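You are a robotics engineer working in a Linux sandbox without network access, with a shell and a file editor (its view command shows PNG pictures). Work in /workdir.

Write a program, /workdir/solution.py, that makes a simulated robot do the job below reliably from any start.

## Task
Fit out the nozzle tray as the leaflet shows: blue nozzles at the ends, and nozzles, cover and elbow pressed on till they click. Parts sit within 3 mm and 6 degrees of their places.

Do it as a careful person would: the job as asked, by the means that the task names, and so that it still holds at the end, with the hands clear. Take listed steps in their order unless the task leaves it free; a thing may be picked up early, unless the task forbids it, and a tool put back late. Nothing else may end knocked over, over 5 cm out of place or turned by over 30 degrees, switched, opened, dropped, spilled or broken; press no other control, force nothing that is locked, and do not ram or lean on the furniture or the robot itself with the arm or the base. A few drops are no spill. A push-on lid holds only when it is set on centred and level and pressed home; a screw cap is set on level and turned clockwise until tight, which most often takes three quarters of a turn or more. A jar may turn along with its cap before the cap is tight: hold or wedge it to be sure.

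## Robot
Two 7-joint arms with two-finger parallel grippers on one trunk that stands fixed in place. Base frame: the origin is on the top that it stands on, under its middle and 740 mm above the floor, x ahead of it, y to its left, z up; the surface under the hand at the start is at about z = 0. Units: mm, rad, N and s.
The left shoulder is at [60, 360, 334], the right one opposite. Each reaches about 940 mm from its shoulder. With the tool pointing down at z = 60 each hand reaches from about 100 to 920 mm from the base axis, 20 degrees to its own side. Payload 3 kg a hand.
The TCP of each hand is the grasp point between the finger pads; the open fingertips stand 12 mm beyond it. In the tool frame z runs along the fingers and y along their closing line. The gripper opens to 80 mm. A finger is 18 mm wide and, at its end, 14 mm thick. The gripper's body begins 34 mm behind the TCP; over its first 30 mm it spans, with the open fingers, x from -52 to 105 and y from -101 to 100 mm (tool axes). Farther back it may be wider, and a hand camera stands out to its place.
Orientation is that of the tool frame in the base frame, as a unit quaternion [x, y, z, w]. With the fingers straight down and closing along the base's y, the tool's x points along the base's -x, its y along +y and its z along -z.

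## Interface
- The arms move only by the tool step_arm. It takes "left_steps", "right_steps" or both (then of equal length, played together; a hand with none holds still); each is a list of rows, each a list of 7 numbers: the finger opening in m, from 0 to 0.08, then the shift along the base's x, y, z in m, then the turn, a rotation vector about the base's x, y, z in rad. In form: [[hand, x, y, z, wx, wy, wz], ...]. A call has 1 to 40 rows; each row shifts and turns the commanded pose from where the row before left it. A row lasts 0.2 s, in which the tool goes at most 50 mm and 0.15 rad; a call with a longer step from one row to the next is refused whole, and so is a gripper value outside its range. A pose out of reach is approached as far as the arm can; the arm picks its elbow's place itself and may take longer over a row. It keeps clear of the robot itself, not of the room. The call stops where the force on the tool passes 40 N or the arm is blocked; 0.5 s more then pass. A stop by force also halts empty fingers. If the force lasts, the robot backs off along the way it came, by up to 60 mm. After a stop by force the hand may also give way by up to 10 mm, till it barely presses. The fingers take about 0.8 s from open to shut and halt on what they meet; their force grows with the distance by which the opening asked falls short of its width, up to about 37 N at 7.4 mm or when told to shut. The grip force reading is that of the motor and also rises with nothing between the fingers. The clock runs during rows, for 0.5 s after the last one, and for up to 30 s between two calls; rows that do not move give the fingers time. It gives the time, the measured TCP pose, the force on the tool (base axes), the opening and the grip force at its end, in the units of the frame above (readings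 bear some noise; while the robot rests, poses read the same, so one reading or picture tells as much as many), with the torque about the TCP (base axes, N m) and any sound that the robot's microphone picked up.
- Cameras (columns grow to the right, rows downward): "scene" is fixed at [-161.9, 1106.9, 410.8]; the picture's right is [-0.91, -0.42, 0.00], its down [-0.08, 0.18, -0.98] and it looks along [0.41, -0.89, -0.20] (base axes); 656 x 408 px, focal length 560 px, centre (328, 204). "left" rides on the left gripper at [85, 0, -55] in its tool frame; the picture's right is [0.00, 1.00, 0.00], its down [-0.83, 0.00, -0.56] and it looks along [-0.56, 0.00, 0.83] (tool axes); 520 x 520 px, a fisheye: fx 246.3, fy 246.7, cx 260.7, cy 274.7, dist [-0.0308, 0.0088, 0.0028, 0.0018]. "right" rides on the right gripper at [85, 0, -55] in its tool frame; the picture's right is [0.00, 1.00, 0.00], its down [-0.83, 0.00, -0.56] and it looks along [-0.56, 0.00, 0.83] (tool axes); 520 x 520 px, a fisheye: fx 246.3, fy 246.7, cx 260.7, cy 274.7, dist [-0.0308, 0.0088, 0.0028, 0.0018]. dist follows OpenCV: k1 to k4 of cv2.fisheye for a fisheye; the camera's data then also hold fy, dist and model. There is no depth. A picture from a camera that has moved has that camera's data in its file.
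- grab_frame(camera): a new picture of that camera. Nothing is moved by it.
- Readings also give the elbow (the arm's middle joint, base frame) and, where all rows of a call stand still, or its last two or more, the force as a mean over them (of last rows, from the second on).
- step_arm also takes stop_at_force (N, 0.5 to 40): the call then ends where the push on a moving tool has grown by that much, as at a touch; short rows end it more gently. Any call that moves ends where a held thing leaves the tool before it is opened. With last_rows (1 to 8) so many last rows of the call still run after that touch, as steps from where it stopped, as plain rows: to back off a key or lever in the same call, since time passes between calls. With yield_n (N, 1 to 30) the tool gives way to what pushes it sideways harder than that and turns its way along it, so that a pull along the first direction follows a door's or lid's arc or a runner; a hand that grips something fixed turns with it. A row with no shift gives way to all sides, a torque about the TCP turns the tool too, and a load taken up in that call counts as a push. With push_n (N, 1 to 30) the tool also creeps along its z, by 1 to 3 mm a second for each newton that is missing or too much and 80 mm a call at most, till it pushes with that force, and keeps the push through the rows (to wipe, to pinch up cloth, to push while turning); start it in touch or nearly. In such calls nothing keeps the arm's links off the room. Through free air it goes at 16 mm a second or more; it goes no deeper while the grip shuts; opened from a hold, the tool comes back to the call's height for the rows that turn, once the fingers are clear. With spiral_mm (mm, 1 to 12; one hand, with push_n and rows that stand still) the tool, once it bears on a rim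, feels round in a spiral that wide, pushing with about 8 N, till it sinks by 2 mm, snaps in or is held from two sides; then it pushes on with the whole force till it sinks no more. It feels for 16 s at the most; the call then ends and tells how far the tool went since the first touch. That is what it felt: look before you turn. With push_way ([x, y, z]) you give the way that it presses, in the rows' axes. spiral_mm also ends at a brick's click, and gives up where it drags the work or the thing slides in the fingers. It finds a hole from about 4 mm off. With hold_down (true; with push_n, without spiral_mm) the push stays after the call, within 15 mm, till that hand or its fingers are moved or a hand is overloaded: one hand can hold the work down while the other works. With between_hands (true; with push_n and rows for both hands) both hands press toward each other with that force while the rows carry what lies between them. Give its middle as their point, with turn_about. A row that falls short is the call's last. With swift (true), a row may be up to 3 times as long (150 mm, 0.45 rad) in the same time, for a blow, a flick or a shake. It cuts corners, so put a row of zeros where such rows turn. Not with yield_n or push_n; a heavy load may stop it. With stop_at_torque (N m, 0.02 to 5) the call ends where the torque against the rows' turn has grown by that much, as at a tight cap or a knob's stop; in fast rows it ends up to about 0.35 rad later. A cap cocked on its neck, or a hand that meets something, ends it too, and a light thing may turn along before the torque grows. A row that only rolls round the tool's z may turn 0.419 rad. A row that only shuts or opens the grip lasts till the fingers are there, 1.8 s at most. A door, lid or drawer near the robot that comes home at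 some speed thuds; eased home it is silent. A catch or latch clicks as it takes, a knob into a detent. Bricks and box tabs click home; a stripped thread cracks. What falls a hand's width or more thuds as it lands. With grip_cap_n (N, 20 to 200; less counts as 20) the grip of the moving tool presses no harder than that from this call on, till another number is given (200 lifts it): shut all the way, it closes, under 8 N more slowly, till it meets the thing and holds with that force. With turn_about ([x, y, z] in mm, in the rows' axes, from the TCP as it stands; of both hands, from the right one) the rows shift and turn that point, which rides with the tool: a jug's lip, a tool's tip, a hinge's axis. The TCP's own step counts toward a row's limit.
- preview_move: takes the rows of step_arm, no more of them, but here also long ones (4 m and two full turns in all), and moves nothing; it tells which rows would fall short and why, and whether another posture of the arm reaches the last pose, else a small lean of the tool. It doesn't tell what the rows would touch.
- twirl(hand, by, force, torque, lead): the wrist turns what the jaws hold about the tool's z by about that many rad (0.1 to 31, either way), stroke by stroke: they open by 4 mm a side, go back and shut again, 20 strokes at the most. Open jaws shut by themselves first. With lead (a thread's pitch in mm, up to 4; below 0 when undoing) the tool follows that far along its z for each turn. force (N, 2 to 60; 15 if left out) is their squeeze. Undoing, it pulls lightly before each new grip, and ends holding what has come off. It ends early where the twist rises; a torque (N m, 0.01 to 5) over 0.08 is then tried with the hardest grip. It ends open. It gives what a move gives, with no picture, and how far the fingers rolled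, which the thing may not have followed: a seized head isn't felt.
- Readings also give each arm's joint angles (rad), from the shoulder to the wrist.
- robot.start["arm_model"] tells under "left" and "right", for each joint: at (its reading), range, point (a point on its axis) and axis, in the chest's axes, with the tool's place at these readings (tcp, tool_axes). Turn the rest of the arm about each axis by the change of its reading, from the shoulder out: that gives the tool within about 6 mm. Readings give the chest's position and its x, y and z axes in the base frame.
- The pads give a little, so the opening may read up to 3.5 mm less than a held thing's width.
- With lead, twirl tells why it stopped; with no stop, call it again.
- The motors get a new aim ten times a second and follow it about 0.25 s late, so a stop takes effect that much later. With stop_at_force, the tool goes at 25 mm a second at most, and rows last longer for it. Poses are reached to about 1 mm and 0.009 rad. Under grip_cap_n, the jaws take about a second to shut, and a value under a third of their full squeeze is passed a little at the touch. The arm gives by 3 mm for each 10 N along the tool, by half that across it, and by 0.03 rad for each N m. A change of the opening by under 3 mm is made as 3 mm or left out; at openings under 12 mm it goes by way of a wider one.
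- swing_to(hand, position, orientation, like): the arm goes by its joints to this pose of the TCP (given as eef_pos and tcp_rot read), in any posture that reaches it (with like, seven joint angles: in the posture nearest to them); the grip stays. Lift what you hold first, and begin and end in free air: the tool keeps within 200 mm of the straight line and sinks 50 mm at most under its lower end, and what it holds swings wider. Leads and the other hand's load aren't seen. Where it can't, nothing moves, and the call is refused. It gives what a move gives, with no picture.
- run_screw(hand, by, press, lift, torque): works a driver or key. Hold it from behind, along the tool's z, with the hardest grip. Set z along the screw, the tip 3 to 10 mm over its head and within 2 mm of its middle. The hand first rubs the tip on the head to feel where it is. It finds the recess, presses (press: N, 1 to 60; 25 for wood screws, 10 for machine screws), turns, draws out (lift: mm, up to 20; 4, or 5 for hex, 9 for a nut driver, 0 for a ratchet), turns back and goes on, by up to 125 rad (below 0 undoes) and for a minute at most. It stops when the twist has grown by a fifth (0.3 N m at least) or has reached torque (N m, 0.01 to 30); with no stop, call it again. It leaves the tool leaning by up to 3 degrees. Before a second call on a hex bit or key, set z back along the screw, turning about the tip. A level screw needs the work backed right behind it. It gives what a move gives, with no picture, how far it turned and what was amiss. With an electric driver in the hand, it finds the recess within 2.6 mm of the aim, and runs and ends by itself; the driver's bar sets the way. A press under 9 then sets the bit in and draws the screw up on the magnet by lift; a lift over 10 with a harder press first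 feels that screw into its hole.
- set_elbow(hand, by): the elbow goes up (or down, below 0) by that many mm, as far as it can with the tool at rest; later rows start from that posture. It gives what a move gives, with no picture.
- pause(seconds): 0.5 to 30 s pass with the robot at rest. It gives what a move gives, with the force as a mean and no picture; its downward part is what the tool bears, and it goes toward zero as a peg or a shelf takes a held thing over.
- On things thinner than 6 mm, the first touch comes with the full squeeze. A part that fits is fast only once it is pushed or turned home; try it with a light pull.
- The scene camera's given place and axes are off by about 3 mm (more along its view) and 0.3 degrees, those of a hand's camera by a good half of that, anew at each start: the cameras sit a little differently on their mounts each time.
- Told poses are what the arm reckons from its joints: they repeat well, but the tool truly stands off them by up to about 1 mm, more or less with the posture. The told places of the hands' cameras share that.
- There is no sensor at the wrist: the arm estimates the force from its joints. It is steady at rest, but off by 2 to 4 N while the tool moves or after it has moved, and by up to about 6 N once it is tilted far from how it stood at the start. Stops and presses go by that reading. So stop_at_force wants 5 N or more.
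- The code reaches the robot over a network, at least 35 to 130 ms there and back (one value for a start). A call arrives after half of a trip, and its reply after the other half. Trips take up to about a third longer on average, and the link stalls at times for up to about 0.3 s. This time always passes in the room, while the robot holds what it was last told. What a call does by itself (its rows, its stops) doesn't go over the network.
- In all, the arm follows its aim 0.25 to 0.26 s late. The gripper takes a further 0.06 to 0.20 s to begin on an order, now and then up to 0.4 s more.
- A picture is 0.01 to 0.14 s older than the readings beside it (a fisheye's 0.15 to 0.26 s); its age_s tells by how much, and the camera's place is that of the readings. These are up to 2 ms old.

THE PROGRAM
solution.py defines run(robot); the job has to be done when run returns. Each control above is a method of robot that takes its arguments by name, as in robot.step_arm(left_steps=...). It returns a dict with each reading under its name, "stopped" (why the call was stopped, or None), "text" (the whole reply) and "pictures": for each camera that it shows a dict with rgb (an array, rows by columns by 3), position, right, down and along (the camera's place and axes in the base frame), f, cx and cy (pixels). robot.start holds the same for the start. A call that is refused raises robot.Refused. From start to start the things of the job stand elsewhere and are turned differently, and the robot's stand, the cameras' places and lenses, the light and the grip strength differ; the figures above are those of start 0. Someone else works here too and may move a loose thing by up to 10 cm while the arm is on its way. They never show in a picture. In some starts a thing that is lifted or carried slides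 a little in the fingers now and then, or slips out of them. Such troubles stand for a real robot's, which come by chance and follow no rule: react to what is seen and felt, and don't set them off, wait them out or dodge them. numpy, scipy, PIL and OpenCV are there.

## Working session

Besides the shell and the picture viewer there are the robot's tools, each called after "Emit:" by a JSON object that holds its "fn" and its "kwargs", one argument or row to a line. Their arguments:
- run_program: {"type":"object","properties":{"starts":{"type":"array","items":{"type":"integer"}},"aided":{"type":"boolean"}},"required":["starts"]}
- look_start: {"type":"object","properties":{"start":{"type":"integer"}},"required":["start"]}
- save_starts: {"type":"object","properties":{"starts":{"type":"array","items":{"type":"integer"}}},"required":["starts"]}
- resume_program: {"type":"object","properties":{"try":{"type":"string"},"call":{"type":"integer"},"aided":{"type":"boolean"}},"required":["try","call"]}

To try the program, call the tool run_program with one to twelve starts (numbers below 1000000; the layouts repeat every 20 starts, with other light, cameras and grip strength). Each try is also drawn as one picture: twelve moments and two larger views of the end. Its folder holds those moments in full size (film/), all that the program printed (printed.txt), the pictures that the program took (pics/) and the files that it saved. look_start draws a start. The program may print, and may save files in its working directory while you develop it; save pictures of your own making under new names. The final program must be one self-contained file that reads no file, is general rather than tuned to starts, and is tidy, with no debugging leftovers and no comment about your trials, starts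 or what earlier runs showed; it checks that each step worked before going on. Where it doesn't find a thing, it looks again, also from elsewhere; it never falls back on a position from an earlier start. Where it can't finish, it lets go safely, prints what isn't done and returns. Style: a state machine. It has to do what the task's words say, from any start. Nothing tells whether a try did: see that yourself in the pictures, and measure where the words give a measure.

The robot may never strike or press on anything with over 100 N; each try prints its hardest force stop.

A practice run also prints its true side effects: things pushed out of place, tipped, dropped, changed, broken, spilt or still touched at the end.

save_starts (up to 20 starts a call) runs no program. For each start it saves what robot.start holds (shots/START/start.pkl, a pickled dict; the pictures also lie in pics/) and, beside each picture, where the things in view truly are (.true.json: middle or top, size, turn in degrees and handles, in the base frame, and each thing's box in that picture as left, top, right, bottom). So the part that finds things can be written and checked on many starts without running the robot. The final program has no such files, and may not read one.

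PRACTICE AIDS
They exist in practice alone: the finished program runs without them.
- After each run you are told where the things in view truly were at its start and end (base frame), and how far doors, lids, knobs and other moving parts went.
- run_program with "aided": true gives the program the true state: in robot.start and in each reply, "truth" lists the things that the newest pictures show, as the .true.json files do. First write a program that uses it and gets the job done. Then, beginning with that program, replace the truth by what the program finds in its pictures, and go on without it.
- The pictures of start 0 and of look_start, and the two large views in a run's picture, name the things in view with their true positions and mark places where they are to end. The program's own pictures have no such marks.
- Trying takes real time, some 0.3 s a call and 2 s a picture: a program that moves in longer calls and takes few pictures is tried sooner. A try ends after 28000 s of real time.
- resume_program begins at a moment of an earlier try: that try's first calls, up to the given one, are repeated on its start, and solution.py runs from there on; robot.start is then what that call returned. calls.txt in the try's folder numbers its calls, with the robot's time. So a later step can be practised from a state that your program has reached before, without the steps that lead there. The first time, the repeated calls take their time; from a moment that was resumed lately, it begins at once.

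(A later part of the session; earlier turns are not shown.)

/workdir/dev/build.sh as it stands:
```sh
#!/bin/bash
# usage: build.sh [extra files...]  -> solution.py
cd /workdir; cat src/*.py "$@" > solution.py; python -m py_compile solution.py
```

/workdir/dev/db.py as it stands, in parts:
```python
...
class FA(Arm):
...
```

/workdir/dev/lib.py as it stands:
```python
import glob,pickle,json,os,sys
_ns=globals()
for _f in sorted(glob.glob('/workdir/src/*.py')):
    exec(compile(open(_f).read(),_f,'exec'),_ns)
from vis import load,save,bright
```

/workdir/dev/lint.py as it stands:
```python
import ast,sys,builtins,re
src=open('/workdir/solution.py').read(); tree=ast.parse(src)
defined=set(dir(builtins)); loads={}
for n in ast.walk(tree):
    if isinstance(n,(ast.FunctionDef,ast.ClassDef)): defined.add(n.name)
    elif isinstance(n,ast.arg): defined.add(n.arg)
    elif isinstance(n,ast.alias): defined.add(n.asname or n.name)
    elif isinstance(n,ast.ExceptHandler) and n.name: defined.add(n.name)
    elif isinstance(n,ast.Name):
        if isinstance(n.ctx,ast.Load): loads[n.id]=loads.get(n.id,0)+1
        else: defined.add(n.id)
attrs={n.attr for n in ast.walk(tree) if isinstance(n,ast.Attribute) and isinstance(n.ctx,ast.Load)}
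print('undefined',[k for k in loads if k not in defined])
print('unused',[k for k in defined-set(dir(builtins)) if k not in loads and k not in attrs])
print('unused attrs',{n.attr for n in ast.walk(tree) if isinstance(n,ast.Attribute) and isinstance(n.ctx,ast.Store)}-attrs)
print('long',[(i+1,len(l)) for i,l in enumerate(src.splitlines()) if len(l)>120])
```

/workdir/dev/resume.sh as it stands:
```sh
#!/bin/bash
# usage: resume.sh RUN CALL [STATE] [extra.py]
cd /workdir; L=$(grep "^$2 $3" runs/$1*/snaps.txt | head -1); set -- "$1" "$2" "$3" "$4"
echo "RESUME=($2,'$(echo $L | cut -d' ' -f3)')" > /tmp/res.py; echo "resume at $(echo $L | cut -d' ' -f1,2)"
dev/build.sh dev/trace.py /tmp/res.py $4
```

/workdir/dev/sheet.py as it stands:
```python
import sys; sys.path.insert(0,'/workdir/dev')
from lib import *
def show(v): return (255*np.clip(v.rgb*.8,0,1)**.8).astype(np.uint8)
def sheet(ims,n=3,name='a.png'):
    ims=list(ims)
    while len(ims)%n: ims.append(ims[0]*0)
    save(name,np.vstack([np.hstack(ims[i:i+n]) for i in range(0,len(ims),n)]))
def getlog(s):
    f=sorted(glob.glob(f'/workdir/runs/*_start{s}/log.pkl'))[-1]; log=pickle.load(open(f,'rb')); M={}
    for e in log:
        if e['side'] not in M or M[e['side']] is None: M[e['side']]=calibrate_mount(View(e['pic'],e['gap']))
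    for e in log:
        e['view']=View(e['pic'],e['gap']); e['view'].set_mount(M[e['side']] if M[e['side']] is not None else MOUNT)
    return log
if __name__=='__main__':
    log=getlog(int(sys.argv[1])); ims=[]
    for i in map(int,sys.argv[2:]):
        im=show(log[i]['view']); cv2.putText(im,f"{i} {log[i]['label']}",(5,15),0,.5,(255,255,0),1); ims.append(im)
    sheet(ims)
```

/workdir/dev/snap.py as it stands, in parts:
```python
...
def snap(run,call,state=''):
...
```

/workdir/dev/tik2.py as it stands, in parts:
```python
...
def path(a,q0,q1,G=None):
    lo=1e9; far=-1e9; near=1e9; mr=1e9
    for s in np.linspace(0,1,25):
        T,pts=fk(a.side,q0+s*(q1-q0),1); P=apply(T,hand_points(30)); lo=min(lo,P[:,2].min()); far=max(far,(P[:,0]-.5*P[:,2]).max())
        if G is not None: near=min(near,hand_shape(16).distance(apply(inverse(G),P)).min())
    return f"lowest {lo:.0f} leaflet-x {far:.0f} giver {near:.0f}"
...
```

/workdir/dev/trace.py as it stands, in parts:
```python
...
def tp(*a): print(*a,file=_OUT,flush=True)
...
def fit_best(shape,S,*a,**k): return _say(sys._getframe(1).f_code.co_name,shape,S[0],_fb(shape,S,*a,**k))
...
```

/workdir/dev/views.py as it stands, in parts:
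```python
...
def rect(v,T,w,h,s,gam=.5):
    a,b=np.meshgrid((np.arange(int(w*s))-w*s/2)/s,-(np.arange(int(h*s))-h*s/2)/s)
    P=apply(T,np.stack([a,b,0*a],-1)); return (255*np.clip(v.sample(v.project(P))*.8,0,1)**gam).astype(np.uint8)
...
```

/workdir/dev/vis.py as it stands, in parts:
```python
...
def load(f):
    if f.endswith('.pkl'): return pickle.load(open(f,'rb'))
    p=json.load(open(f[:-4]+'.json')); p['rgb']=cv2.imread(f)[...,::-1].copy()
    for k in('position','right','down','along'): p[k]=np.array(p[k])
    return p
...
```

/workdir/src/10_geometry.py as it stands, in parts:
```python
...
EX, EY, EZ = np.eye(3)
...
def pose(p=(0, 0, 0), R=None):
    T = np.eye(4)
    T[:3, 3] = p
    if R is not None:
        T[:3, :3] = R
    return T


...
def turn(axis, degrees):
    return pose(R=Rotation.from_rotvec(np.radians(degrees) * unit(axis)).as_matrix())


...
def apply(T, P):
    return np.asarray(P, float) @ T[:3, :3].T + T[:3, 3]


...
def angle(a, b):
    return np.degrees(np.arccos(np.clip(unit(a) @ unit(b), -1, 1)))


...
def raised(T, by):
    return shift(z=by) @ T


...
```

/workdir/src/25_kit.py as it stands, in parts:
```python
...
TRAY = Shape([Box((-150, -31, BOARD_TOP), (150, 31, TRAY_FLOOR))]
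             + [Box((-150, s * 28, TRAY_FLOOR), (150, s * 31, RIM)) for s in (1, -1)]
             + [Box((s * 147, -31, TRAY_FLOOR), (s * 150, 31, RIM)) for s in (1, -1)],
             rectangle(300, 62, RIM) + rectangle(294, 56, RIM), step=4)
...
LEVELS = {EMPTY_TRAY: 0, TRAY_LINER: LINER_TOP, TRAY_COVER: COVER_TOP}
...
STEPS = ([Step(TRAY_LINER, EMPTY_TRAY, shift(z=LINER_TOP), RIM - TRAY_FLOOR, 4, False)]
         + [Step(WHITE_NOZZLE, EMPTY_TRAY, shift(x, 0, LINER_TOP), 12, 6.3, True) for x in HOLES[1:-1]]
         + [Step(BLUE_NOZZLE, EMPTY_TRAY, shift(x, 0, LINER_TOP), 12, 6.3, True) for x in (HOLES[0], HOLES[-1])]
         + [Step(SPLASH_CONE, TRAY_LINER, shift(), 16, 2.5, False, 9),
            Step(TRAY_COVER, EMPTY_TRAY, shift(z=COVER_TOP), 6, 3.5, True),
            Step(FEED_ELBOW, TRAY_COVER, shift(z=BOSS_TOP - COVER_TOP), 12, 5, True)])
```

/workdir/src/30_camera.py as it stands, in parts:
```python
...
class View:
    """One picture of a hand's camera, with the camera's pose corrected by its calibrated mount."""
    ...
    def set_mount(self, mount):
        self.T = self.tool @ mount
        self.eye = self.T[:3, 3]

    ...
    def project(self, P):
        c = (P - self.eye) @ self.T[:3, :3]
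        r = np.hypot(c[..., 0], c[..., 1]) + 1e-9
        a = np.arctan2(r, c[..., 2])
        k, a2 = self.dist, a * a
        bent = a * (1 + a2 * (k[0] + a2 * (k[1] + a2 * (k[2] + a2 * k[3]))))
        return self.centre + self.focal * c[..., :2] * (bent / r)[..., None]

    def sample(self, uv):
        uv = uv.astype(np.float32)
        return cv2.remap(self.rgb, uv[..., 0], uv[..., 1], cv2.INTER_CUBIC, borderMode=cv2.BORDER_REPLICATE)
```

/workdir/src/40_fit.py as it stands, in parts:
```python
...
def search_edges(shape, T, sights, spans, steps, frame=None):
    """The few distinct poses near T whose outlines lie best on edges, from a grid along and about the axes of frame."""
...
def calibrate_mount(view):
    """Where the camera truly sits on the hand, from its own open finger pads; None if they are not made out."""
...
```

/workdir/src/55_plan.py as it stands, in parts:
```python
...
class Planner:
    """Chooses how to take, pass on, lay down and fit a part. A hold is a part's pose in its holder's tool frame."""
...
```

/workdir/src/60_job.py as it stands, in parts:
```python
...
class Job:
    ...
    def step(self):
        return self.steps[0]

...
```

View /workdir/runs/069_start5004/film.png

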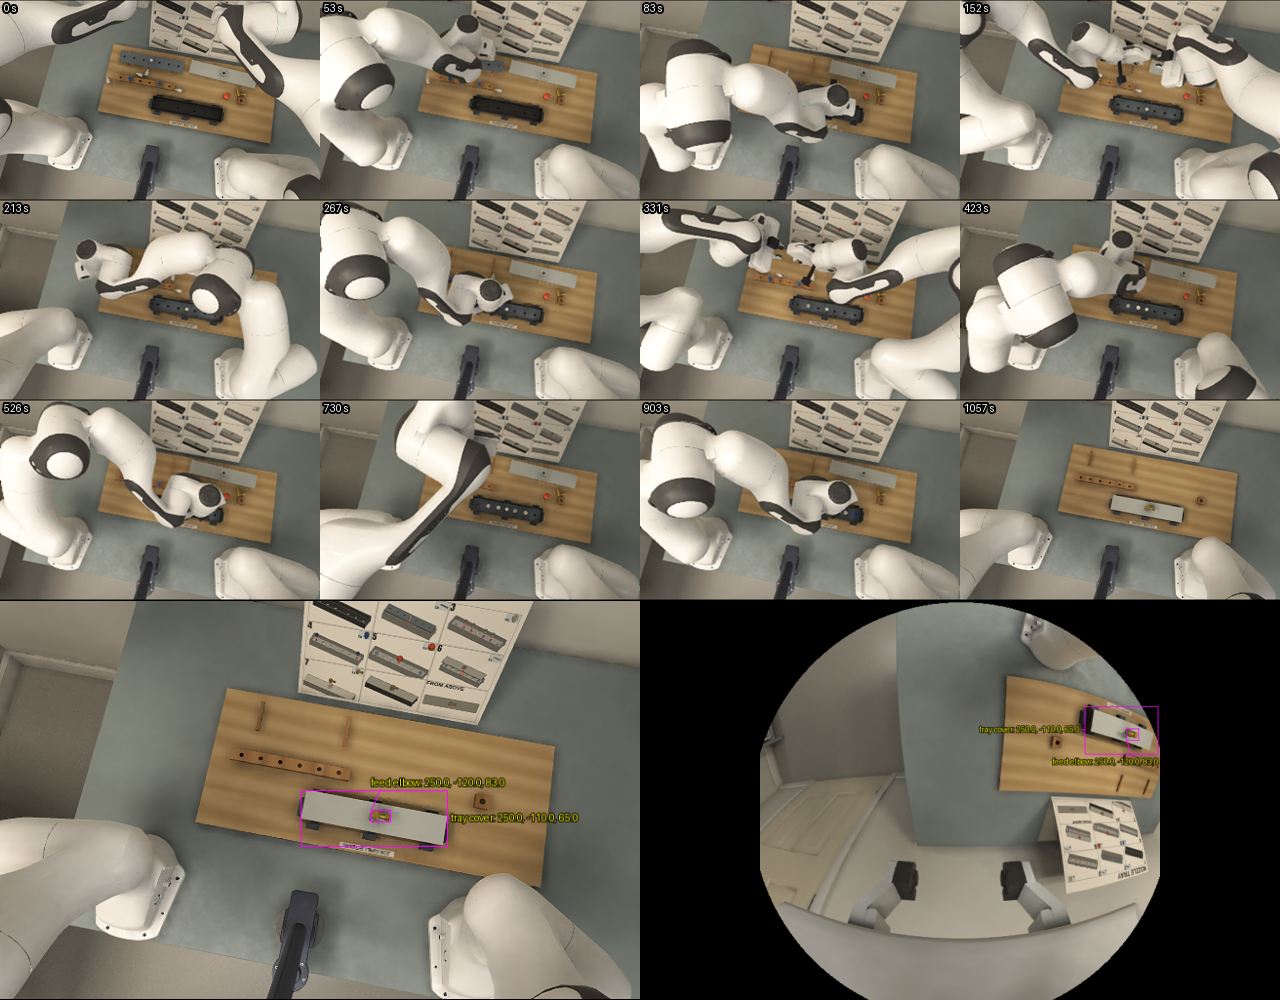

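```bash
cd /workdir; for r in 047_start58:35 054_start35:72 040_start28:34; do d=${r%:*}; v=${r#*:}; echo "--- $d"; grep -v joints runs/$d/trace.txt | grep -B12 -A3 "view $v " | grep "^== \|view\|part" | cut -c1-150; ls runs/$d | tr '\n' ' '; done; cat dev/snap.py
```

```text
--- 047_start58
== route [white nozzle] t=514.2 call=196
== lay_down [white nozzle] t=514.2 call=196
== recover [white nozzle] t=516.0 call=197
== search [white nozzle] t=519.0 call=199
   view 34 left look_over tool [381.7  91.8 189.1] aimerr [-0.2 -0.5 -0.7]
== choose [white nozzle] t=527.5 call=202
   part [310.2 122.4  26.8] up=False sc=0.79 grip right cost 12.3 w8.0 o20 at [310.9 123.   48.2] yaw 43 lean 15 room 5.5 cpu 36.0
== inspect [white nozzle] t=527.5 call=202
   view 35 right inspect tool [354.2 163.3 104.3] aimerr [ 0.1 -0.1 -0.6]
   part [310.9 123.2  26.8] up=False sc=0.75 grip right cost 12.3 w8.0 o20 at [311.4 124.   48.2] yaw 57 lean 15 room 5.5 cpu 21.0
== approach [white nozzle] t=566.1 call=205
   view 36 right approach tool [311.6 123.4  89.7] aimerr [ 0.2 -0.4 -0.3]
calls.txt film film.png pics printed.txt snaps.txt solution.py trace.txt views.pkl --- 054_start35
== route [white nozzle] t=745.9 call=345
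== lay_down [white nozzle] t=745.9 call=345
== recover [white nozzle] t=750.5 call=348
== search [white nozzle] t=753.6 call=350
   view 71 left look_over tool [445.9   8.5 191.1] aimerr [ 0.3 -0.1  0.3]
== choose [white nozzle] t=758.2 call=352
   part [417.4  -6.1  28.2] up=False sc=0.78 grip left cost 10.1 w8.0 o20 at [414.7  -5.6  49. ] yaw -10 lean 15 room 4.0 cpu 1.2
== inspect [white nozzle] t=758.2 call=352
   view 72 left inspect tool [476.6 -17.  105.8] aimerr [ 0.1 -0.4  0.4]
   part [417.4  -6.5  26.6] up=False sc=0.78 grip right cost 12.6 w8.0 o20 at [418.6  -5.9  47.9] yaw 27 lean 15 room 5.6 cpu 22.4
== approach [white nozzle] t=767.6 call=354
calls.txt film film.png pics printed.txt snaps.txt solution.py trace.txt views.pkl --- 040_start28
== press [white nozzle] t=366.0 call=183
== check [white nozzle] t=374.6 call=189
   view 33 left check tool [ 249.5 -145.   100.6] aimerr [-0.4  0.   0.5]
== choose [white nozzle] t=375.6 call=191
   part [451.2  21.4  19.9] up=False sc=0.63 grip right cost 2.7 w8.0 o20 at [462.5  32.1  25.5] yaw -137 lean 0 room 3.5 cpu 0.7
== inspect [white nozzle] t=375.6 call=191
   view 34 right inspect tool [391.9   7.2 105.3] aimerr [-0.3 -0.4  0.1]
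   part [451.2  21.4  19.9] up=False sc=0.63 grip right cost 2.7 w8.0 o20 at [462.5  32.1  25.5] yaw -137 lean 0 room 3.5 cpu 1.5
== choose [white nozzle] t=389.4 call=194
   part [451.2  21.4  19.9] up=False sc=0.63 grip right cost 2.7 w8.0 o20 at [462.5  32.1  25.5] yaw -137 lean 0 room 3.5 cpu 0.0
calls.txt film film.png pics printed.txt snaps.txt solution.py trace.txt views.pkl from lib import *
import io,base64
_FIXED=list(PARTS)+[EMPTY_TRAY]+list(STEPS)
def snap(run,call,state=''):
    for l in open(glob.glob(f'/workdir/runs/{run}*/snaps.txt')[-1]):
        c,s,b=l.split()
        if int(c)==call and s.startswith(state):
            class U(pickle.Unpickler):
                def persistent_load(s,i): return None if i in('robot','none') else globals()[i[1:]] if i[0]=='c' else _FIXED[int(i)]
                def find_class(s,m,n): return globals()[n] if n in globals() and not m.startswith(('numpy','builtins','collections')) else super().find_class(m,n)
            return U(io.BytesIO(base64.b64decode(b))).load()[1]
```

```bash
cd /workdir/dev; cat > /tmp/c10.py <<'E'
from snap import *
from db import FA
for run,call in (('047_start58',199),('054_start35',350),('040_start28',191)):
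    try:
        j=snap(run,call); print(run,sorted(j.__dict__),sorted(j.left.__dict__),sorted(j.scene.__dict__),[s.kind.name for s in j.steps])
    except Exception as e: print(run,'fail',e)
E
PYTHONPATH=.:$PYTHONPATH python /tmp/c10.py; head -3 ../runs/047_start58/calls.txt; sed -n 198,203p ../runs/047_start58/calls.txt | cut -c1-150
```

```text
047_start58 ['arms', 'clicks', 'fitter', 'fumbles', 'grip', 'held_gap', 'hold', 'holder', 'left', 'lookouts', 'misses', 'part', 'passes', 'planner', 'right', 'robot', 'scene', 'seat', 'seat_turn', 'steps', 'troubles'] ['aim', 'biases', 'clicks', 'home', 'mount', 'opening', 'readings', 'robot', 'shoulder', 'side', 'sign', 'unreached'] ['fallen', 'fitted', 'kit', 'leaflet', 'loose', 'tray'] ['white nozzle', 'blue nozzle', 'blue nozzle', 'cone', 'cover', 'elbow']
054_start35 ['arms', 'fitter', 'fumbles', 'grip', 'held_gap', 'high_end', 'hold', 'holder', 'left', 'lookouts', 'misses', 'part', 'passes', 'planner', 'right', 'robot', 'scene', 'seat', 'seat_turn', 'setbacks', 'steps', 'troubles'] ['aim', 'biases', 'clicks', 'home', 'mount', 'opening', 'readings', 'robot', 'shoulder', 'side', 'sign', 'unreached'] ['fallen', 'fitted', 'kit', 'leaflet', 'loose', 'tray'] ['white nozzle', 'blue nozzle', 'blue nozzle', 'cone', 'cover', 'elbow']
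040_start28 ['arms', 'clicks', 'fitter', 'grip', 'held_gap', 'hold', 'holder', 'left', 'lookouts', 'misses', 'part', 'passes', 'planner', 'right', 'robot', 'scene', 'seat', 'seat_turn', 'steps', 'troubles'] ['aim', 'biases', 'clicks', 'home', 'mount', 'opening', 'readings', 'robot', 'shoulder', 'side', 'sign', 'unreached'] ['fitted', 'kit', 'leaflet', 'loose', 'tray'] ['white nozzle', 'blue nozzle', 'blue nozzle', 'cone', 'cover', 'elbow']
1 2.8 s step_arm
2 4.6 s step_arm
3 4.6 s grab_frame
198 517.2 s step_arm
199 519.0 s step_arm
200 524.2 s step_arm
201 527.5 s step_arm
202 527.6 s grab_frame
203 561.2 s step_arm
```

```bash
cd /workdir; cat > dev/upgrade.py <<'E'

# dev only: resume from an old snapshot
def experiment(j):
    for k,v in dict(setbacks=0,high_end=0,fumbles=0,rakes=0,clue=None).items(): j.__dict__.setdefault(k,v)
    j.planner=Planner(j.scene,j.arms); j.passes=0
    j.scene.__dict__.setdefault('fallen',set()); j.scene.fallen.add(j.step.kind)
    j.steps=j.steps[:1]
    first=getattr(j,FIRST); j.survey=lambda:(j.__dict__.pop('survey'),first)[1]
    j.run(); tp('END',j.left.readings['time_s'],[s.kind.name for s in j.steps])
FIRST='search'
E
dev/resume.sh 047_start58 199 search dev/upgrade.py
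```

```text
resume at 199 search
```

Emit:
{"fn": "resume_program", "kwargs": {
  "try": "047_start58",
  "call": 199
}}

```text
start 58: the program ran to its end; ended at 748 s after 69 calls; force stops 0; side effects: none; picture: runs/070_start58/film.png
truly, at the start (base frame, mm): tray liner middle [440.0, 80.0, 30.0], turned -90.0 degrees; splash cone middle [350.0, -269.0, 23.0], turned -24.0 degrees; white drip nozzle middle [360.0, 235.0, 20.0], turned 45.0 degrees; white drip nozzle middle [311.0, 101.0, 20.0], turned 95.0 degrees; blue drip nozzle middle [383.0, 177.0, 20.0], turned 119.0 degrees; white drip nozzle middle [391.0, 72.0, 20.0], turned 69.0 degrees; white drip nozzle middle [389.0, 10.0, 20.0], turned 53.0 degrees; blue drip nozzle middle [340.0, 24.0, 28.0], turned -90.0 degrees; tray cover middle [417.0, -243.0, 25.0], turned 91.0 degrees; feed elbow middle [336.0, -373.0, 20.0], turned 25.0 degrees; tray leaflet middle [620.0, -34.0, 133.0], turned -91.0 degrees; tray kit board middle [335.0, -110.0, 16.0], turned -90.0 degrees; nozzle tray middle [250.0, -110.0, 35.0], turned -90.0 degrees
truly, at the end (base frame, mm): tray liner middle [250.0, -110.0, 40.0], turned 90.0 degrees; splash cone middle [350.0, -269.0, 23.0], turned -24.0 degrees; white drip nozzle middle [250.0, -147.0, 37.0], turned 109.0 degrees; white drip nozzle middle [250.0, -191.0, 38.0], turned 96.0 degrees; blue drip nozzle middle [383.0, 177.0, 20.0], turned 119.0 degrees; white drip nozzle middle [250.0, -31.0, 37.0], turned 131.0 degrees; white drip nozzle middle [250.0, -74.0, 37.0], turned -144.0 degrees; blue drip nozzle middle [340.0, 24.0, 28.0], turned -90.0 degrees; tray cover middle [417.0, -243.0, 25.0], turned 91.0 degrees; feed elbow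 middle [336.0, -373.0, 20.0], turned 25.0 degrees
The tray is fitted out.
```

```bash
cd /workdir; grep -v "fit \|push " runs/070_start58/trace.txt | head -75 | cut -c1-170
```

```text
== search [white nozzle] t=519.0 call=199
   joints right [ 330. -600.  300.] yaw 0 lean 0 [-0.2 -0.6 -0.5  2.7 -0.3  1.  -0.5]
   joints left [382.  92. 190.] yaw -0 lean 0 [-0.2 -0.2  1.   2.6  0.3  0.7  0.5]
   view 0 left look_over tool [382.2  92.  189.3] aimerr [ 0.  -0.3 -0.6]
== choose [white nozzle] t=527.6 call=202
   part [310.6 121.9  26.7] up=False sc=0.82 grip left cost 12.6 w8.0 o20 at [312.1 123.2  47.4] yaw -140 lean 30 room 3.7 cpu 67.8
== inspect [white nozzle] t=527.6 call=202
   joints left [265.  83. 105.] yaw -140 lean 0 [ 0.3 -0.1  0.7  2.9  0.2  0.3 -1.6]
   view 1 left inspect tool [264.8  82.9 103.5] aimerr [ 0.  -0.1 -0.6]
   part [310.3 123.6  27.1] up=False sc=0.71 grip right cost 14.1 w8.0 o20 at [310.6 122.5  48.5] yaw 101 lean 15 room 5.6 cpu 55.0
== approach [white nozzle] t=562.2 call=204
   joints left [330. 600. 300.] yaw -0 lean 0 [-0.9 -0.6  0.2  2.7  0.1  1.  -0.8]
   joints right [311. 123.  90.] yaw 101 lean 15 [ 1.2  0.4 -0.   2.3  0.7  0.3 -1.3]
   view 2 right approach tool [310.6 122.5  89.9] aimerr [ 0.1 -0.  -0.3]
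== pick [white nozzle] t=602.6 call=207
   joints right [311. 121.  82.] yaw 101 lean 15 [ 1.2  0.4 -0.   2.3  0.7  0.3 -1.3]
   feel right {'stop_at_force': 8} at [311.5 121.   48.5] goal [311.1 121.2  48.4] F [-1.8, -0.7, 4.3] gap 20.0   
   grip right  at [311.5 121.   48.5] goal [311.1 121.2  48.4] F [-1.9, -0.6, 4.4] gap 6.8   
   joints right [311. 121.  78.] yaw 101 lean 15 [ 1.1  0.4  0.   2.3  0.7  0.2 -1.3]
== route [white nozzle] t=609.6 call=211
== lay_down [white nozzle] t=609.6 call=211
   joints right [386.  38. 122.] yaw 150 lean 0 [ 1.1  0.3 -0.2  2.4  0.1  0.5 -1.8]
   joints right [386.  38.  84.] yaw 150 lean 36 [ 1.6  0.5 -0.6  2.3 -0.7  0.6 -0.9]
   feel right {'stop_at_force': 8} at [386.4  38.   42.2] goal [386.5  37.8  40.9] F [-2.0, -0.6, 2.6] gap 6.8   
   grip right  at [386.2  38.2  41.5] goal [386.5  37.8  40.9] F [-3.2, 0.3, 3.7] gap 11.8   
   joints right [386.  38.  71.] yaw 150 lean 36 [ 1.6  0.5 -0.6  2.3 -0.7  0.6 -0.9]
   joints right [386.  38. 122.] yaw 150 lean 0 [ 1.   0.3 -0.1  2.4  0.1  0.5 -1.8]
== choose [white nozzle] t=621.4 call=217
   part [400.2  30.1  27.1] up=False sc=1.00 grip right cost 8.1 M w16.1 o28 at [400.2  30.1  26. ] yaw 150 lean 0 room 4.0 cpu 39.8
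== inspect [white nozzle] t=621.4 call=217
   joints right [348.  60. 105.] yaw 150 lean 0 [ 1.1  0.3 -0.1  2.4  0.1  0.5 -1.7]
   view 3 right inspect tool [348.3  60.6 105.2] aimerr [0.1 0.4 0. ]
   part [389.5  27.   19.9] up=False sc=0.79 grip right cost 3.3 w16.0 o28 at [383.9  30.4  25.8] yaw -32 lean 0 room 3.8 cpu 2.8
== approach [white nozzle] t=652.6 call=219
   joints right [384.  30.  68.] yaw -32 lean 0 [ 1.5  0.5 -0.5  2.3  0.5  0.5  1.1]
   view 4 right approach tool [384.7  30.7  67.7] aimerr [ 0.1  0.3 -0. ]
== pick [white nozzle] t=661.4 call=221
   joints right [384.  30.  60.] yaw -32 lean 0 [ 1.4  0.5 -0.5  2.3  0.5  0.4  1.1]
   feel right {'stop_at_force': 8} at [384.5  29.8  26.4] goal [384.1  29.8  25.9] F [1.1, -0.1, 2.3] gap 27.7   
   grip right  at [384.4  29.8  26.4] goal [384.1  29.8  25.9] F [1.1, -0.1, 2.3] gap 15.0   
   joints right [384.  30.  56.] yaw -31 lean 0 [ 1.4  0.5 -0.5  2.3  0.5  0.4  1. ]
== route [white nozzle] t=668.4 call=225
== hand_over [white nozzle] t=668.4 call=225
   joints right [410. -60. 135.] yaw 90 lean 0 [ 1.2  0.1 -0.4  2.5  0.1  0.5 -0.9]
   joints right [410. -60. 135.] yaw 90 lean 45 [ 0.9  0.1 -0.3  2.6  1.7  0.6 -2.5]
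   swing left [-0.9 -0.6  0.2  2.7  0.1  1.  -0.8] -> [-1.3  1.1  2.1  2.5 -0.6  0.7  1.1] err [ 0.5 -0.  -0.3]
   joints left [411. -16. 169.] yaw -0 lean 45 [-0.7  0.8  1.2  2.6 -0.8 -0.1  1.1]
   view 5 left hand_over tool [411.2 -16.  170.1] aimerr [ 0.4 -0.1  0.5]
   joints left [410. -25. 162.] yaw -1 lean 44 [-0.6  0.8  1.1  2.5 -0.8 -0.1  1.1]
   feel left {'stop_at_force': 8} at [410.5 -39.3 147.1] goal [410.1 -38.9 147.4] F [-0.3, -0.2, 1.3] gap 31.6   
   grip left  at [410.6 -39.  146.9] goal [410.1 -38.9 147.4] F [0.1, 0.6, 1.9] gap 15.0   
   grip left  at [410.6 -39.  146.9] goal [410.1 -38.9 147.4] F [0.0, 0.8, 2.0] gap 15.0   
   grip right  at [410.6 -60.  135.7] goal [410.2 -59.8 135.1] F [1.4, 0.5, 2.2] gap 26.9   
   joints right [ 410. -116.  192.] yaw 90 lean 45 [ 0.8 -0.1 -0.3  2.7  1.4  0.7 -2.3]
   joints right [ 411. -116.  430.] yaw 90 lean 0 [ 0.5 -0.4  0.1  2.3  0.   1.3 -1. ]
   swing right [ 0.5 -0.4  0.1  2.3  0.   1.3 -1. ] -> [ 0.6 -0.4 -0.   2.3  0.   1.3 -1. ] err [-0.  -0.5  0.1]
   joints right [ 330. -600.  300.] yaw 0 lean 0 [-0.2 -0.6 -0.5  2.7 -0.3  1.  -0.5]
   joints left [410. -39. 147.] yaw -1 lean 0 [-0.2  0.5  1.   2.3 -0.6  0.7  1.3]
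== route [white nozzle] t=701.7 call=241
== present [white nozzle] t=701.7 call=241
   joints left [ 221. -210.  122.] yaw -145 lean 0 [ 0.5  0.7  0.9  2.  -0.7  0.8 -0.8]
   view 6 left measure tool [ 222.1 -210.6  122.8] aimerr [ 0.7 -0.2  0.6]
   hold [-0.7  0.2 20.1] change [-1.2  0.2  0.5] [-0.  -1.6  0.3]
   joints left [ 251. -190.  122.] yaw -145 lean 2 [ 0.4  0.6  0.9  2.1 -0.7  0.8 -0.8]
   feel left {'stop_at_force': 8} at [ 251.  -190.    73.7] goal [ 250.8 -190.    73. ] F [0.2, 0.7, 0.3] gap 14.8   
   view 7 left measure tool [ 251.3 -189.9   73.8] aimerr [0.5 0.1 0.8]
   hold [-0.7 -0.1 20.1] change [ 0.  -0.2 -0.1] [ 0.1 -0.   0.2]
== insert [white nozzle] t=712.2 call=246
   joints left [ 251. -190.   69.] yaw -145 lean 2 [ 0.5  0.7  0.8  2.  -0.8  0.7 -0.8]
   feel left {'stop_at_force': 8} at [ 252.1 -189.4   59.2] goal [ 251.  -189.8   52.4] F [-0.2, 0.2, 1.5] gap 14.8  the force on the tool changed by as much as was as 
== wring [white nozzle] t=718.0 call=248
   view 8 left square_up tool [ 252.3 -189.6   56. ] aimerr [1.2 0.3 2.8]
   hold [-0.7 -0.  19.9] change [-0.   0.1 -0.2] [-0.  -0.  -0.1]
== push_home [white nozzle] t=724.3 call=254
== release [white nozzle] t=724.3 call=254
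```

```bash
cd /workdir; rm -rf /tmp/src_bak8; cp -r src /tmp/src_bak8; dev/build.sh; python dev/lint.py; wc -l solution.py; awk 'length>120' solution.py | wc -l; grep -n -i "start [0-9]\|trial\|debug\|open(\|truth\|pickle\|TODO" solution.py; grep -n "#" solution.py | cut -c1-150; md5sum solution.py
```

```text
undefined []
unused ['_', '__init__']
unused attrs set()
long []
2052 solution.py
0
16:# ---------------------------------------------------------------- frames (mm, rad; poses are 4 x 4 matrices)
95:# ---------------------------------------------------------------- solids
279:# ---------------------------------------------------------------- the gripper, in its tool frame
323:# ---------------------------------------------------------------- the kit
324:# The kit's frame lies on the table under the tray's middle; x runs along the tray to the robot's right.
349:# Each part has its origin on its axis, in the face by which it bears on its seat or, for the plates, in the top face.
424:# The leaflet's steps: the part, what holds it, its seat there, how deep it goes in, how near its seat it has
425:# surely passed the last rim, whether it clicks, and how far the hand may lean and still open there.
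434:# ---------------------------------------------------------------- pictures
486:# ---------------------------------------------------------------- fitting a shape's edges to pictures
637:# ---------------------------------------------------------------- finding things by colour and silhouette
639:# Mean and spread of each material in log(r / b), log(r b / g g) and log brightness, after white balance.
851:# ---------------------------------------------------------------- what stands where
995:# ---------------------------------------------------------------- the arms
1001:# A swing by the joints may stray far from its line; from this height the hand clears the leaflet wherever it goes.
1242:# ---------------------------------------------------------------- choosing grips and poses by their cost
1446:# ---------------------------------------------------------------- the job
1453:# The way of a plate's lowest corner: along and across the tray, under its rim, and the plate's pitch and roll.
1459:# Where a part is aimed beside its measured seat after each miss.
1461:# The first six joint angles of an arm that takes a part over: with its elbow out, the hand can lean far inward.
1463:# Points of the table that are looked at in turn while something is missing.
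1500:    # ---- helpers
1663:    # ---- states: finding
1742:    # ---- states: taking
1842:            # It has caught the giver's pads: it takes a little less of the part.
1875:    # ---- states: fitting
2007:    # ---- states: troubles and the end
5c9d413992dec970354c5044b520b9c3  solution.py
```

Emit:
{"fn": "run_program", "kwargs": {
  "starts": [6004,6006,6007,6008,6009,6013,6015,6016,6017,6000,6002,6012]
}}

```text
start 6004: the program ran to its end; ended at 1041 s after 476 calls; force stops 0; side effects: none; picture: runs/071_start6004/film.png
truly, at the start (base frame, mm): tray liner middle [440.0, 80.0, 30.0], turned -90.0 degrees; splash cone middle [344.0, -275.0, 23.0], turned -73.0 degrees; white drip nozzle middle [318.0, 254.0, 20.0], turned 25.0 degrees; white drip nozzle middle [370.0, 121.0, 20.0], turned 78.0 degrees; blue drip nozzle middle [340.0, 156.0, 28.0], turned -90.0 degrees; white drip nozzle middle [385.0, 89.0, 20.0], turned -6.0 degrees; white drip nozzle middle [331.0, -63.0, 20.0], turned 86.0 degrees; blue drip nozzle middle [340.0, 24.0, 28.0], turned -90.0 degrees; tray cover middle [442.0, -246.0, 25.0], turned -94.0 degrees; feed elbow middle [373.0, -333.0, 20.0], turned -71.0 degrees; tray leaflet middle [612.0, -103.0, 133.0], turned -90.0 degrees; tray kit board middle [335.0, -110.0, 16.0], turned -90.0 degrees; nozzle tray middle [250.0, -110.0, 35.0], turned -90.0 degrees
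truly, at the end (base frame, mm): tray cover middle [251.0, -110.0, 65.0], turned -90.0 degrees; feed elbow middle [250.0, -120.0, 83.0], turned -91.0 degrees
The tray is fitted out.

start 6006: the program ran to its end; ended at 1132 s after 483 calls; force stops 0; side effects: none; picture: runs/071_start6006/film.png
truly, at the start (base frame, mm): tray liner middle [440.0, 180.0, 30.0], turned -90.0 degrees; splash cone middle [347.0, -31.0, 23.0], turned 52.0 degrees; white drip nozzle middle [375.0, 290.0, 20.0], turned 22.0 degrees; white drip nozzle middle [318.0, 212.0, 20.0], turned 91.0 degrees; blue drip nozzle middle [340.0, 256.0, 28.0], turned -90.0 degrees; white drip nozzle middle [391.0, 171.0, 20.0], turned 29.0 degrees; white drip nozzle middle [376.0, 99.0, 20.0], turned -149.0 degrees; blue drip nozzle middle [340.0, 124.0, 28.0], turned -90.0 degrees; tray cover middle [440.0, -200.0, 25.0], turned -90.0 degrees; feed elbow middle [348.0, -272.0, 20.0], turned 68.0 degrees; tray leaflet middle [616.0, 11.0, 133.0], turned -92.0 degrees; tray kit board middle [335.0, -10.0, 16.0], turned -90.0 degrees; nozzle tray middle [250.0, -10.0, 35.0], turned -90.0 degrees
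truly, at the end (base frame, mm): tray cover middle [251.0, -10.0, 65.0], turned -90.0 degrees; feed elbow middle [251.0, -20.0, 83.0], turned -90.0 degrees
The tray is fitted out.

start 6007: the program ran to its end; ended at 1426 s after 596 calls; force stops 0; side effects: none; picture: runs/071_start6007/film.png
truly, at the start (base frame, mm): tray liner middle [440.0, 80.0, 30.0], turned -90.0 degrees; splash cone middle [381.0, -78.0, 23.0], turned 85.0 degrees; white drip nozzle middle [270.0, 377.0, 8.0], turned -42.0 degrees; white drip nozzle middle [310.0, 133.0, 20.0], turned 96.0 degrees; blue drip nozzle middle [385.0, 168.0, 20.0], turned 31.0 degrees; white drip nozzle middle [386.0, 40.0, 20.0], turned 169.0 degrees; white drip nozzle middle [364.0, -22.0, 20.0], turned 7.0 degrees; blue drip nozzle middle [364.0, 10.0, 20.0], turned 147.0 degrees; tray cover middle [464.0, -300.0, 25.0], turned -94.0 degrees; feed elbow middle [326.0, -376.0, 20.0], turned 81.0 degrees; tray leaflet middle [626.0, -123.0, 133.0], turned -89.0 degrees; tray kit board middle [335.0, -110.0, 16.0], turned -90.0 degrees; nozzle tray middle [250.0, -110.0, 35.0], turned -90.0 degrees
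truly, at the end (base frame, mm): tray cover middle [251.0, -111.0, 65.0], turned -90.0 degrees; feed elbow middle [251.0, -121.0, 83.0], turned -90.0 degrees
The tray is fitted out.

start 6008: the program ran to its end; ended at 946 s after 477 calls; force stops 0; side effects: none; picture: runs/071_start6008/film.png
truly, at the start (base frame, mm): tray liner middle [440.0, 80.0, 30.0], turned -90.0 degrees; splash cone middle [383.0, -116.0, 23.0], turned 125.0 degrees; white drip nozzle middle [386.0, 304.0, 8.0], turned -48.0 degrees; white drip nozzle middle [381.0, 115.0, 20.0], turned 117.0 degrees; blue drip nozzle middle [340.0, 156.0, 28.0], turned -90.0 degrees; white drip nozzle middle [340.0, 68.0, 28.0], turned -90.0 degrees; white drip nozzle middle [340.0, -20.0, 28.0], turned -90.0 degrees; blue drip nozzle middle [380.0, 44.0, 20.0], turned -135.0 degrees; tray cover middle [440.0, -300.0, 25.0], turned -90.0 degrees; feed elbow middle [368.0, -325.0, 20.0], turned -82.0 degrees; tray leaflet middle [625.0, -105.0, 133.0], turned -89.0 degrees; tray kit board middle [335.0, -110.0, 16.0], turned -90.0 degrees
truly, at the end (base frame, mm): tray cover middle [250.0, -110.0, 65.0], turned -90.0 degrees; feed elbow middle [250.0, -120.0, 83.0], turned -90.0 degrees
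white nozzle: the left arm was halted: stopped in row 1 (left hand): the held thing left the tool; the commanded pose is now the measured one
white nozzle: the fingers closed to 6.7 mm, not on 32 mm
blue nozzle: the right arm was halted: stopped in row 6 (right hand): the held thing left the tool; the commanded pose is now the measured one
The tray is fitted out.

start 6009: the program ran to its end; ended at 1052 s after 484 calls; force stops 0; side effects: none; picture: runs/071_start6009/film.png
truly, at the start (base frame, mm): tray liner middle [440.0, 180.0, 30.0], turned -90.0 degrees; splash cone middle [381.0, -1.0, 23.0], turned 32.0 degrees; white drip nozzle middle [363.0, 277.0, 20.0], turned 152.0 degrees; white drip nozzle middle [340.0, 212.0, 28.0], turned -90.0 degrees; blue drip nozzle middle [370.0, 244.0, 20.0], turned -44.0 degrees; white drip nozzle middle [340.0, 168.0, 28.0], turned -90.0 degrees; white drip nozzle middle [373.0, 92.0, 20.0], turned -81.0 degrees; blue drip nozzle middle [340.0, 124.0, 28.0], turned -90.0 degrees; tray cover middle [440.0, -200.0, 25.0], turned -90.0 degrees; feed elbow middle [365.0, -262.0, 20.0], turned -124.0 degrees; tray leaflet middle [621.0, -19.0, 133.0], turned -92.0 degrees; tray kit board middle [335.0, -10.0, 16.0], turned -90.0 degrees; nozzle tray middle [250.0, -10.0, 35.0], turned -90.0 degrees
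truly, at the end (base frame, mm): tray cover middle [250.0, -9.0, 65.0], turned -90.0 degrees; feed elbow middle [250.0, -19.0, 83.0], turned -90.0 degrees
white nozzle: it is not under the hand
white nozzle: it has landed 8 mm above its seat and 1 mm beside it
The tray is fitted out.

start 6013: the program ran to its end; ended at 1009 s after 486 calls; force stops 0; side effects: none; picture: runs/071_start6013/film.png
truly, at the start (base frame, mm): tray liner middle [440.0, -20.0, 30.0], turned -90.0 degrees; splash cone middle [386.0, -234.0, 23.0], turned 12.0 degrees; white drip nozzle middle [389.0, 133.0, 20.0], turned 0.0 degrees; white drip nozzle middle [379.0, 28.0, 20.0], turned 176.0 degrees; blue drip nozzle middle [340.0, 56.0, 28.0], turned -90.0 degrees; white drip nozzle middle [340.0, -32.0, 28.0], turned -90.0 degrees; white drip nozzle middle [351.0, -189.0, 20.0], turned 174.0 degrees; blue drip nozzle middle [375.0, -52.0, 20.0], turned -115.0 degrees; tray cover middle [469.0, -339.0, 25.0], turned 93.0 degrees; feed elbow middle [355.0, -470.0, 20.0], turned -158.0 degrees; tray leaflet middle [630.0, -206.0, 133.0], turned -89.0 degrees; tray kit board middle [335.0, -210.0, 16.0], turned -90.0 degrees; nozzle tray middle [250.0, -210.0, 35.0], turned -90.0 degrees
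truly, at the end (base frame, mm): tray cover middle [251.0, -211.0, 65.0], turned 90.0 degrees; feed elbow middle [251.0, -221.0, 83.0], turned -90.0 degrees
The tray is fitted out.

start 6015: the program ran to its end; ended at 999 s after 447 calls; force stops 0; side effects: none; picture: runs/071_start6015/film.png
truly, at the start (base frame, mm): tray liner middle [440.0, 80.0, 30.0], turned -90.0 degrees; splash cone middle [340.0, -123.0, 23.0], turned 92.0 degrees; white drip nozzle middle [354.0, 238.0, 20.0], turned 83.0 degrees; white drip nozzle middle [379.0, 115.0, 20.0], turned -152.0 degrees; blue drip nozzle middle [378.0, 162.0, 20.0], turned -56.0 degrees; white drip nozzle middle [340.0, 68.0, 28.0], turned -90.0 degrees; white drip nozzle middle [327.0, -79.0, 20.0], turned 176.0 degrees; blue drip nozzle middle [340.0, 24.0, 28.0], turned -90.0 degrees; tray cover middle [440.0, -300.0, 25.0], turned -90.0 degrees; feed elbow middle [335.0, -350.0, 31.0], turned -90.0 degrees; tray leaflet middle [621.0, -159.0, 133.0], turned -93.0 degrees; tray kit board middle [335.0, -110.0, 16.0], turned -90.0 degrees; nozzle tray middle [250.0, -110.0, 35.0], turned -90.0 degrees
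truly, at the end (base frame, mm): tray cover middle [250.0, -111.0, 65.0], turned -90.0 degrees; feed elbow middle [250.0, -121.0, 83.0], turned -90.0 degrees
white nozzle: it is not under the hand
The tray is fitted out.

start 6016: the program ran to its end; ended at 1345 s after 563 calls; force stops 0; side effects: none; picture: runs/071_start6016/film.png
truly, at the start (base frame, mm): tray liner middle [440.0, -20.0, 30.0], turned -90.0 degrees; splash cone middle [330.0, -410.0, 23.0], turned 2.0 degrees; white drip nozzle middle [340.0, 154.0, 20.0], turned 175.0 degrees; white drip nozzle middle [315.0, 60.0, 20.0], turned 49.0 degrees; blue drip nozzle middle [369.0, 97.0, 20.0], turned -11.0 degrees; white drip nozzle middle [377.0, -31.0, 20.0], turned -128.0 degrees; white drip nozzle middle [381.0, -107.0, 20.0], turned 130.0 degrees; blue drip nozzle middle [340.0, -76.0, 28.0], turned -90.0 degrees; tray cover middle [440.0, -400.0, 25.0], turned -90.0 degrees; feed elbow middle [348.0, -489.0, 20.0], turned 142.0 degrees; tray leaflet middle [626.0, -249.0, 133.0], turned -90.0 degrees; tray kit board middle [335.0, -210.0, 16.0], turned -90.0 degrees; nozzle tray middle [250.0, -210.0, 35.0], turned -90.0 degrees
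truly, at the end (base frame, mm): tray cover middle [251.0, -211.0, 65.0], turned -90.0 degrees; feed elbow middle [251.0, -221.0, 83.0], turned -90.0 degrees
white nozzle: it is not under the hand
The tray is fitted out.

start 6017: the program ran to its end; ended at 1244 s after 574 calls; force stops 0; side effects: none; picture: runs/071_start6017/film.png
truly, at the start (base frame, mm): tray liner middle [440.0, 80.0, 30.0], turned -90.0 degrees; splash cone middle [345.0, -78.0, 23.0], turned 168.0 degrees; white drip nozzle middle [359.0, 251.0, 20.0], turned -140.0 degrees; white drip nozzle middle [340.0, 112.0, 28.0], turned -90.0 degrees; blue drip nozzle middle [382.0, 182.0, 20.0], turned 98.0 degrees; white drip nozzle middle [372.0, 43.0, 20.0], turned 104.0 degrees; white drip nozzle middle [381.0, -7.0, 20.0], turned -95.0 degrees; blue drip nozzle middle [340.0, 24.0, 28.0], turned -90.0 degrees; tray cover middle [440.0, -300.0, 25.0], turned -90.0 degrees; feed elbow middle [321.0, -405.0, 20.0], turned 169.0 degrees; tray leaflet middle [616.0, -80.0, 133.0], turned -90.0 degrees
truly, at the end (base frame, mm): tray cover middle [251.0, -110.0, 65.0], turned -90.0 degrees; feed elbow middle [251.0, -120.0, 83.0], turned -89.0 degrees
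blue nozzle: the right arm was halted: stopped in row 5 (right hand): the held thing left the tool; the commanded pose is now the measured one
blue nozzle: the left arm was halted: stopped in row 12 (left hand): the held thing left the tool; the commanded pose is now the measured one
cover: the left arm was halted: stopped in row 5 (left hand): the held thing left the tool; the commanded pose is now the measured one
elbow: the right arm was halted: stopped in row 3 (right hand): the held thing left the tool; the commanded pose is now the measured one
The tray is fitted out.

start 6000: the program ran to its end; ended at 981 s after 495 calls; force stops 0; side effects: none; picture: runs/071_start6000/film.png
truly, at the start (base frame, mm): tray liner middle [440.0, 80.0, 30.0], turned -90.0 degrees; splash cone middle [332.0, -154.0, 23.0], turned 41.0 degrees; white drip nozzle middle [351.0, 245.0, 20.0], turned 82.0 degrees; white drip nozzle middle [312.0, 99.0, 20.0], turned -26.0 degrees; blue drip nozzle middle [371.0, 178.0, 20.0], turned 35.0 degrees; white drip nozzle middle [340.0, 68.0, 28.0], turned -90.0 degrees; white drip nozzle middle [360.0, -76.0, 20.0], turned 59.0 degrees; blue drip nozzle middle [385.0, -7.0, 20.0], turned 105.0 degrees; tray cover middle [440.0, -300.0, 25.0], turned -90.0 degrees; feed elbow middle [331.0, -387.0, 20.0], turned -18.0 degrees; tray leaflet middle [624.0, -110.0, 133.0], turned -91.0 degrees; tray kit board middle [335.0, -110.0, 16.0], turned -90.0 degrees
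truly, at the end (base frame, mm): tray cover middle [250.0, -111.0, 65.0], turned -90.0 degrees; feed elbow middle [250.0, -121.0, 83.0], turned -91.0 degrees
The tray is fitted out.

start 6002: the program ran to its end; ended at 869 s after 467 calls; force stops 0; side effects: none; picture: runs/071_start6002/film.png
truly, at the start (base frame, mm): tray liner middle [440.0, 80.0, 30.0], turned -90.0 degrees; splash cone middle [328.0, -245.0, 23.0], turned 41.0 degrees; white drip nozzle middle [310.0, 205.0, 20.0], turned -131.0 degrees; white drip nozzle middle [340.0, 112.0, 28.0], turned -90.0 degrees; blue drip nozzle middle [340.0, 156.0, 28.0], turned -90.0 degrees; white drip nozzle middle [379.0, 16.0, 20.0], turned -117.0 degrees; white drip nozzle middle [338.0, -94.0, 20.0], turned -26.0 degrees; blue drip nozzle middle [375.0, -34.0, 20.0], turned 82.0 degrees; tray cover middle [440.0, -300.0, 25.0], turned -90.0 degrees; feed elbow middle [335.0, -350.0, 31.0], turned -90.0 degrees; tray leaflet middle [618.0, -85.0, 133.0], turned -91.0 degrees
truly, at the end (base frame, mm): tray cover middle [250.0, -111.0, 65.0], turned -90.0 degrees; feed elbow middle [250.0, -121.0, 83.0], turned -91.0 degrees
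The tray is fitted out.

start 6012: the program ran to its end; ended at 995 s after 457 calls; force stops 0; side effects: none; picture: runs/071_start6012/film.png
truly, at the start (base frame, mm): tray liner middle [440.0, 80.0, 30.0], turned -90.0 degrees; splash cone middle [326.0, -263.0, 23.0], turned 93.0 degrees; white drip nozzle middle [340.0, 200.0, 28.0], turned -90.0 degrees; white drip nozzle middle [340.0, 112.0, 28.0], turned -90.0 degrees; blue drip nozzle middle [369.0, 171.0, 20.0], turned -178.0 degrees; white drip nozzle middle [365.0, 67.0, 20.0], turned -120.0 degrees; white drip nozzle middle [380.0, -2.0, 20.0], turned -63.0 degrees; blue drip nozzle middle [340.0, 24.0, 28.0], turned -90.0 degrees; tray cover middle [440.0, -300.0, 25.0], turned -90.0 degrees; feed elbow middle [337.0, -445.0, 20.0], turned -121.0 degrees; tray leaflet middle [615.0, -104.0, 133.0], turned -91.0 degrees; tray kit board middle [335.0, -110.0, 16.0], turned -90.0 degrees; nozzle tray middle [250.0, -110.0, 35.0], turned -90.0 degrees
truly, at the end (base frame, mm): tray cover middle [251.0, -111.0, 65.0], turned -90.0 degrees; feed elbow middle [250.0, -121.0, 83.0], turned -90.0 degrees
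The tray is fitted out.
```

```bash
cd /workdir; ls runs/071_start6004/pics | wc -l; ls runs/071_start6004/pics | tail -8; cat runs/071_start6004/pics/$(ls runs/071_start6004/pics | grep json | tail -1) | head -30; cat dev/inner.py; tail -5 runs/071_start6004/calls.txt
```

```text
166
496_right.json
496_right.png
499_right.json
499_right.png
515_right.json
515_right.png
517_right.json
517_right.png
{"position": [256.5, -194.0, 190.8], "right": [-0.9976, -0.0693, 0.0018], "down": [-0.0564, 0.8259, 0.5611], "along": [-0.0404, 0.5597, -0.8277], "f": 246.3, "cx": 260.7, "cy": 274.7, "fy": 246.7, "dist": [-0.0308, 0.0088, 0.0028, 0.0018], "model": "fisheye", "age_s": 0.2}from views import *
ims=[]
for pat in sys.argv[1:]:
  for d in sorted(glob.glob(f'/workdir/runs/{pat}*')):
    r=d.split('/')[-1]; L=[e for e in getviews(r) if e['label'] in('check',) and e['part'][0]=='cone']
    if L: e=L[-1]; im=rect(mk(e),raised(e['kit'],48),330,80,1.6,.6); cv2.putText(im,r,(5,15),0,.5,(255,255,0),1); ims.append(im)
sheet(ims,2)
471 1030.1 s step_arm
472 1030.2 s grab_frame
473 1036.4 s step_arm
474 1036.5 s grab_frame
475 1041.0 s step_arm
```

```bash
cd /workdir/dev; cat > inner2.py <<'E'
# inner parts from pics/ of a clean run: montage and measures
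from views import *
import json,os
from PIL import Image
np.set_printoptions(suppress=True,precision=1)
Y0={6:-10,9:-10,14:-10,13:-210,16:-210}
ims=[]
for pat in sys.argv[1:]:
  for d in sorted(glob.glob(f'/workdir/runs/{pat}*')):
    r=os.path.basename(d); y0=Y0.get(int(r.split('start')[1])%20,-110); kit=pose((250,y0,0))@turn(EZ,-90); V=[]; mounts={}
    for f in sorted(glob.glob(d+'/pics/*.json'),key=lambda f:int(os.path.basename(f).split('_')[0])):
        if 'scene' in f or 'true' in f: continue
        p=json.load(open(f)); p['rgb']=np.array(Image.open(f[:-5]+'.png').convert('RGB')); v=View(p,80); side=f.split('_')[-1]
        if mounts.get(side) is None: mounts[side]=calibrate_mount(v)
        if mounts[side] is not None: v.set_mount(mounts[side])
        if np.linalg.norm((v.tool[:3,3]-kit[:3,3])[:2])<140 and 95<v.tool[2,3]<112 and abs(v.tool[0,3]-250)<8: V.append(v)
    def red(v):
        c=v.sample(v.project(apply(kit,[[(x,y,52) for x in(-4,0,4) for y in(-4,0,4)]])))[0].mean(0); return c[0]>1.6*c[1] and c[0]>1.6*c[2] and c[1]<1.45*c[2]
    v=[v for v in V if np.linalg.norm((v.tool[:3,3]-kit[:3,3])[:2])<8 and red(v)][-1]
    im=rect(v,raised(kit,48),330,80,2.2,.6); cv2.putText(im,r,(5,15),0,.5,(255,255,0),1); ims.append(im)
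    out=[]; V=V[:V.index(v)+1]
    for st in STEPS[1:8]:
        T=raised(kit,LEVELS[st.base])@st.seat
        w=[u for u in V if np.linalg.norm((u.tool-T)[:2,3])<8][-1]; s=[(w,[(TRAY,kit)])]
        f=fit_best(st.kind.shape,search_edges(st.kind.shape,T,s,(3,3,0,0,0,0),(1,)*6),s,(2,2,2,3,3,3))
        out.append(f"{np.linalg.norm((f.T-T)[:3,3]):.1f}/{angle(f.T[:3,2],EZ):.0f}/{f.support:.1f}")
    print(r,'mm/deg/support:',*out)
sheet(ims,2)
E
PYTHONPATH=.:$PYTHONPATH python inner2.py 071
```

```text
Traceback (most recent call last):
  File "/workdir/dev/inner2.py", line 19, in <module>
    v=[v for v in V if np.linalg.norm((v.tool[:3,3]-kit[:3,3])[:2])<8 and red(v)][-1]
      ~~~~~~~~~~~~~~~~~~~~~~~~~~~~~~~~~~~~~~~~~~~~~~~~~~~~~~~~~~~~~~~~~~~~~~~~~~~^^^^
IndexError: list index out of range
```

View /workdir/v/a.png

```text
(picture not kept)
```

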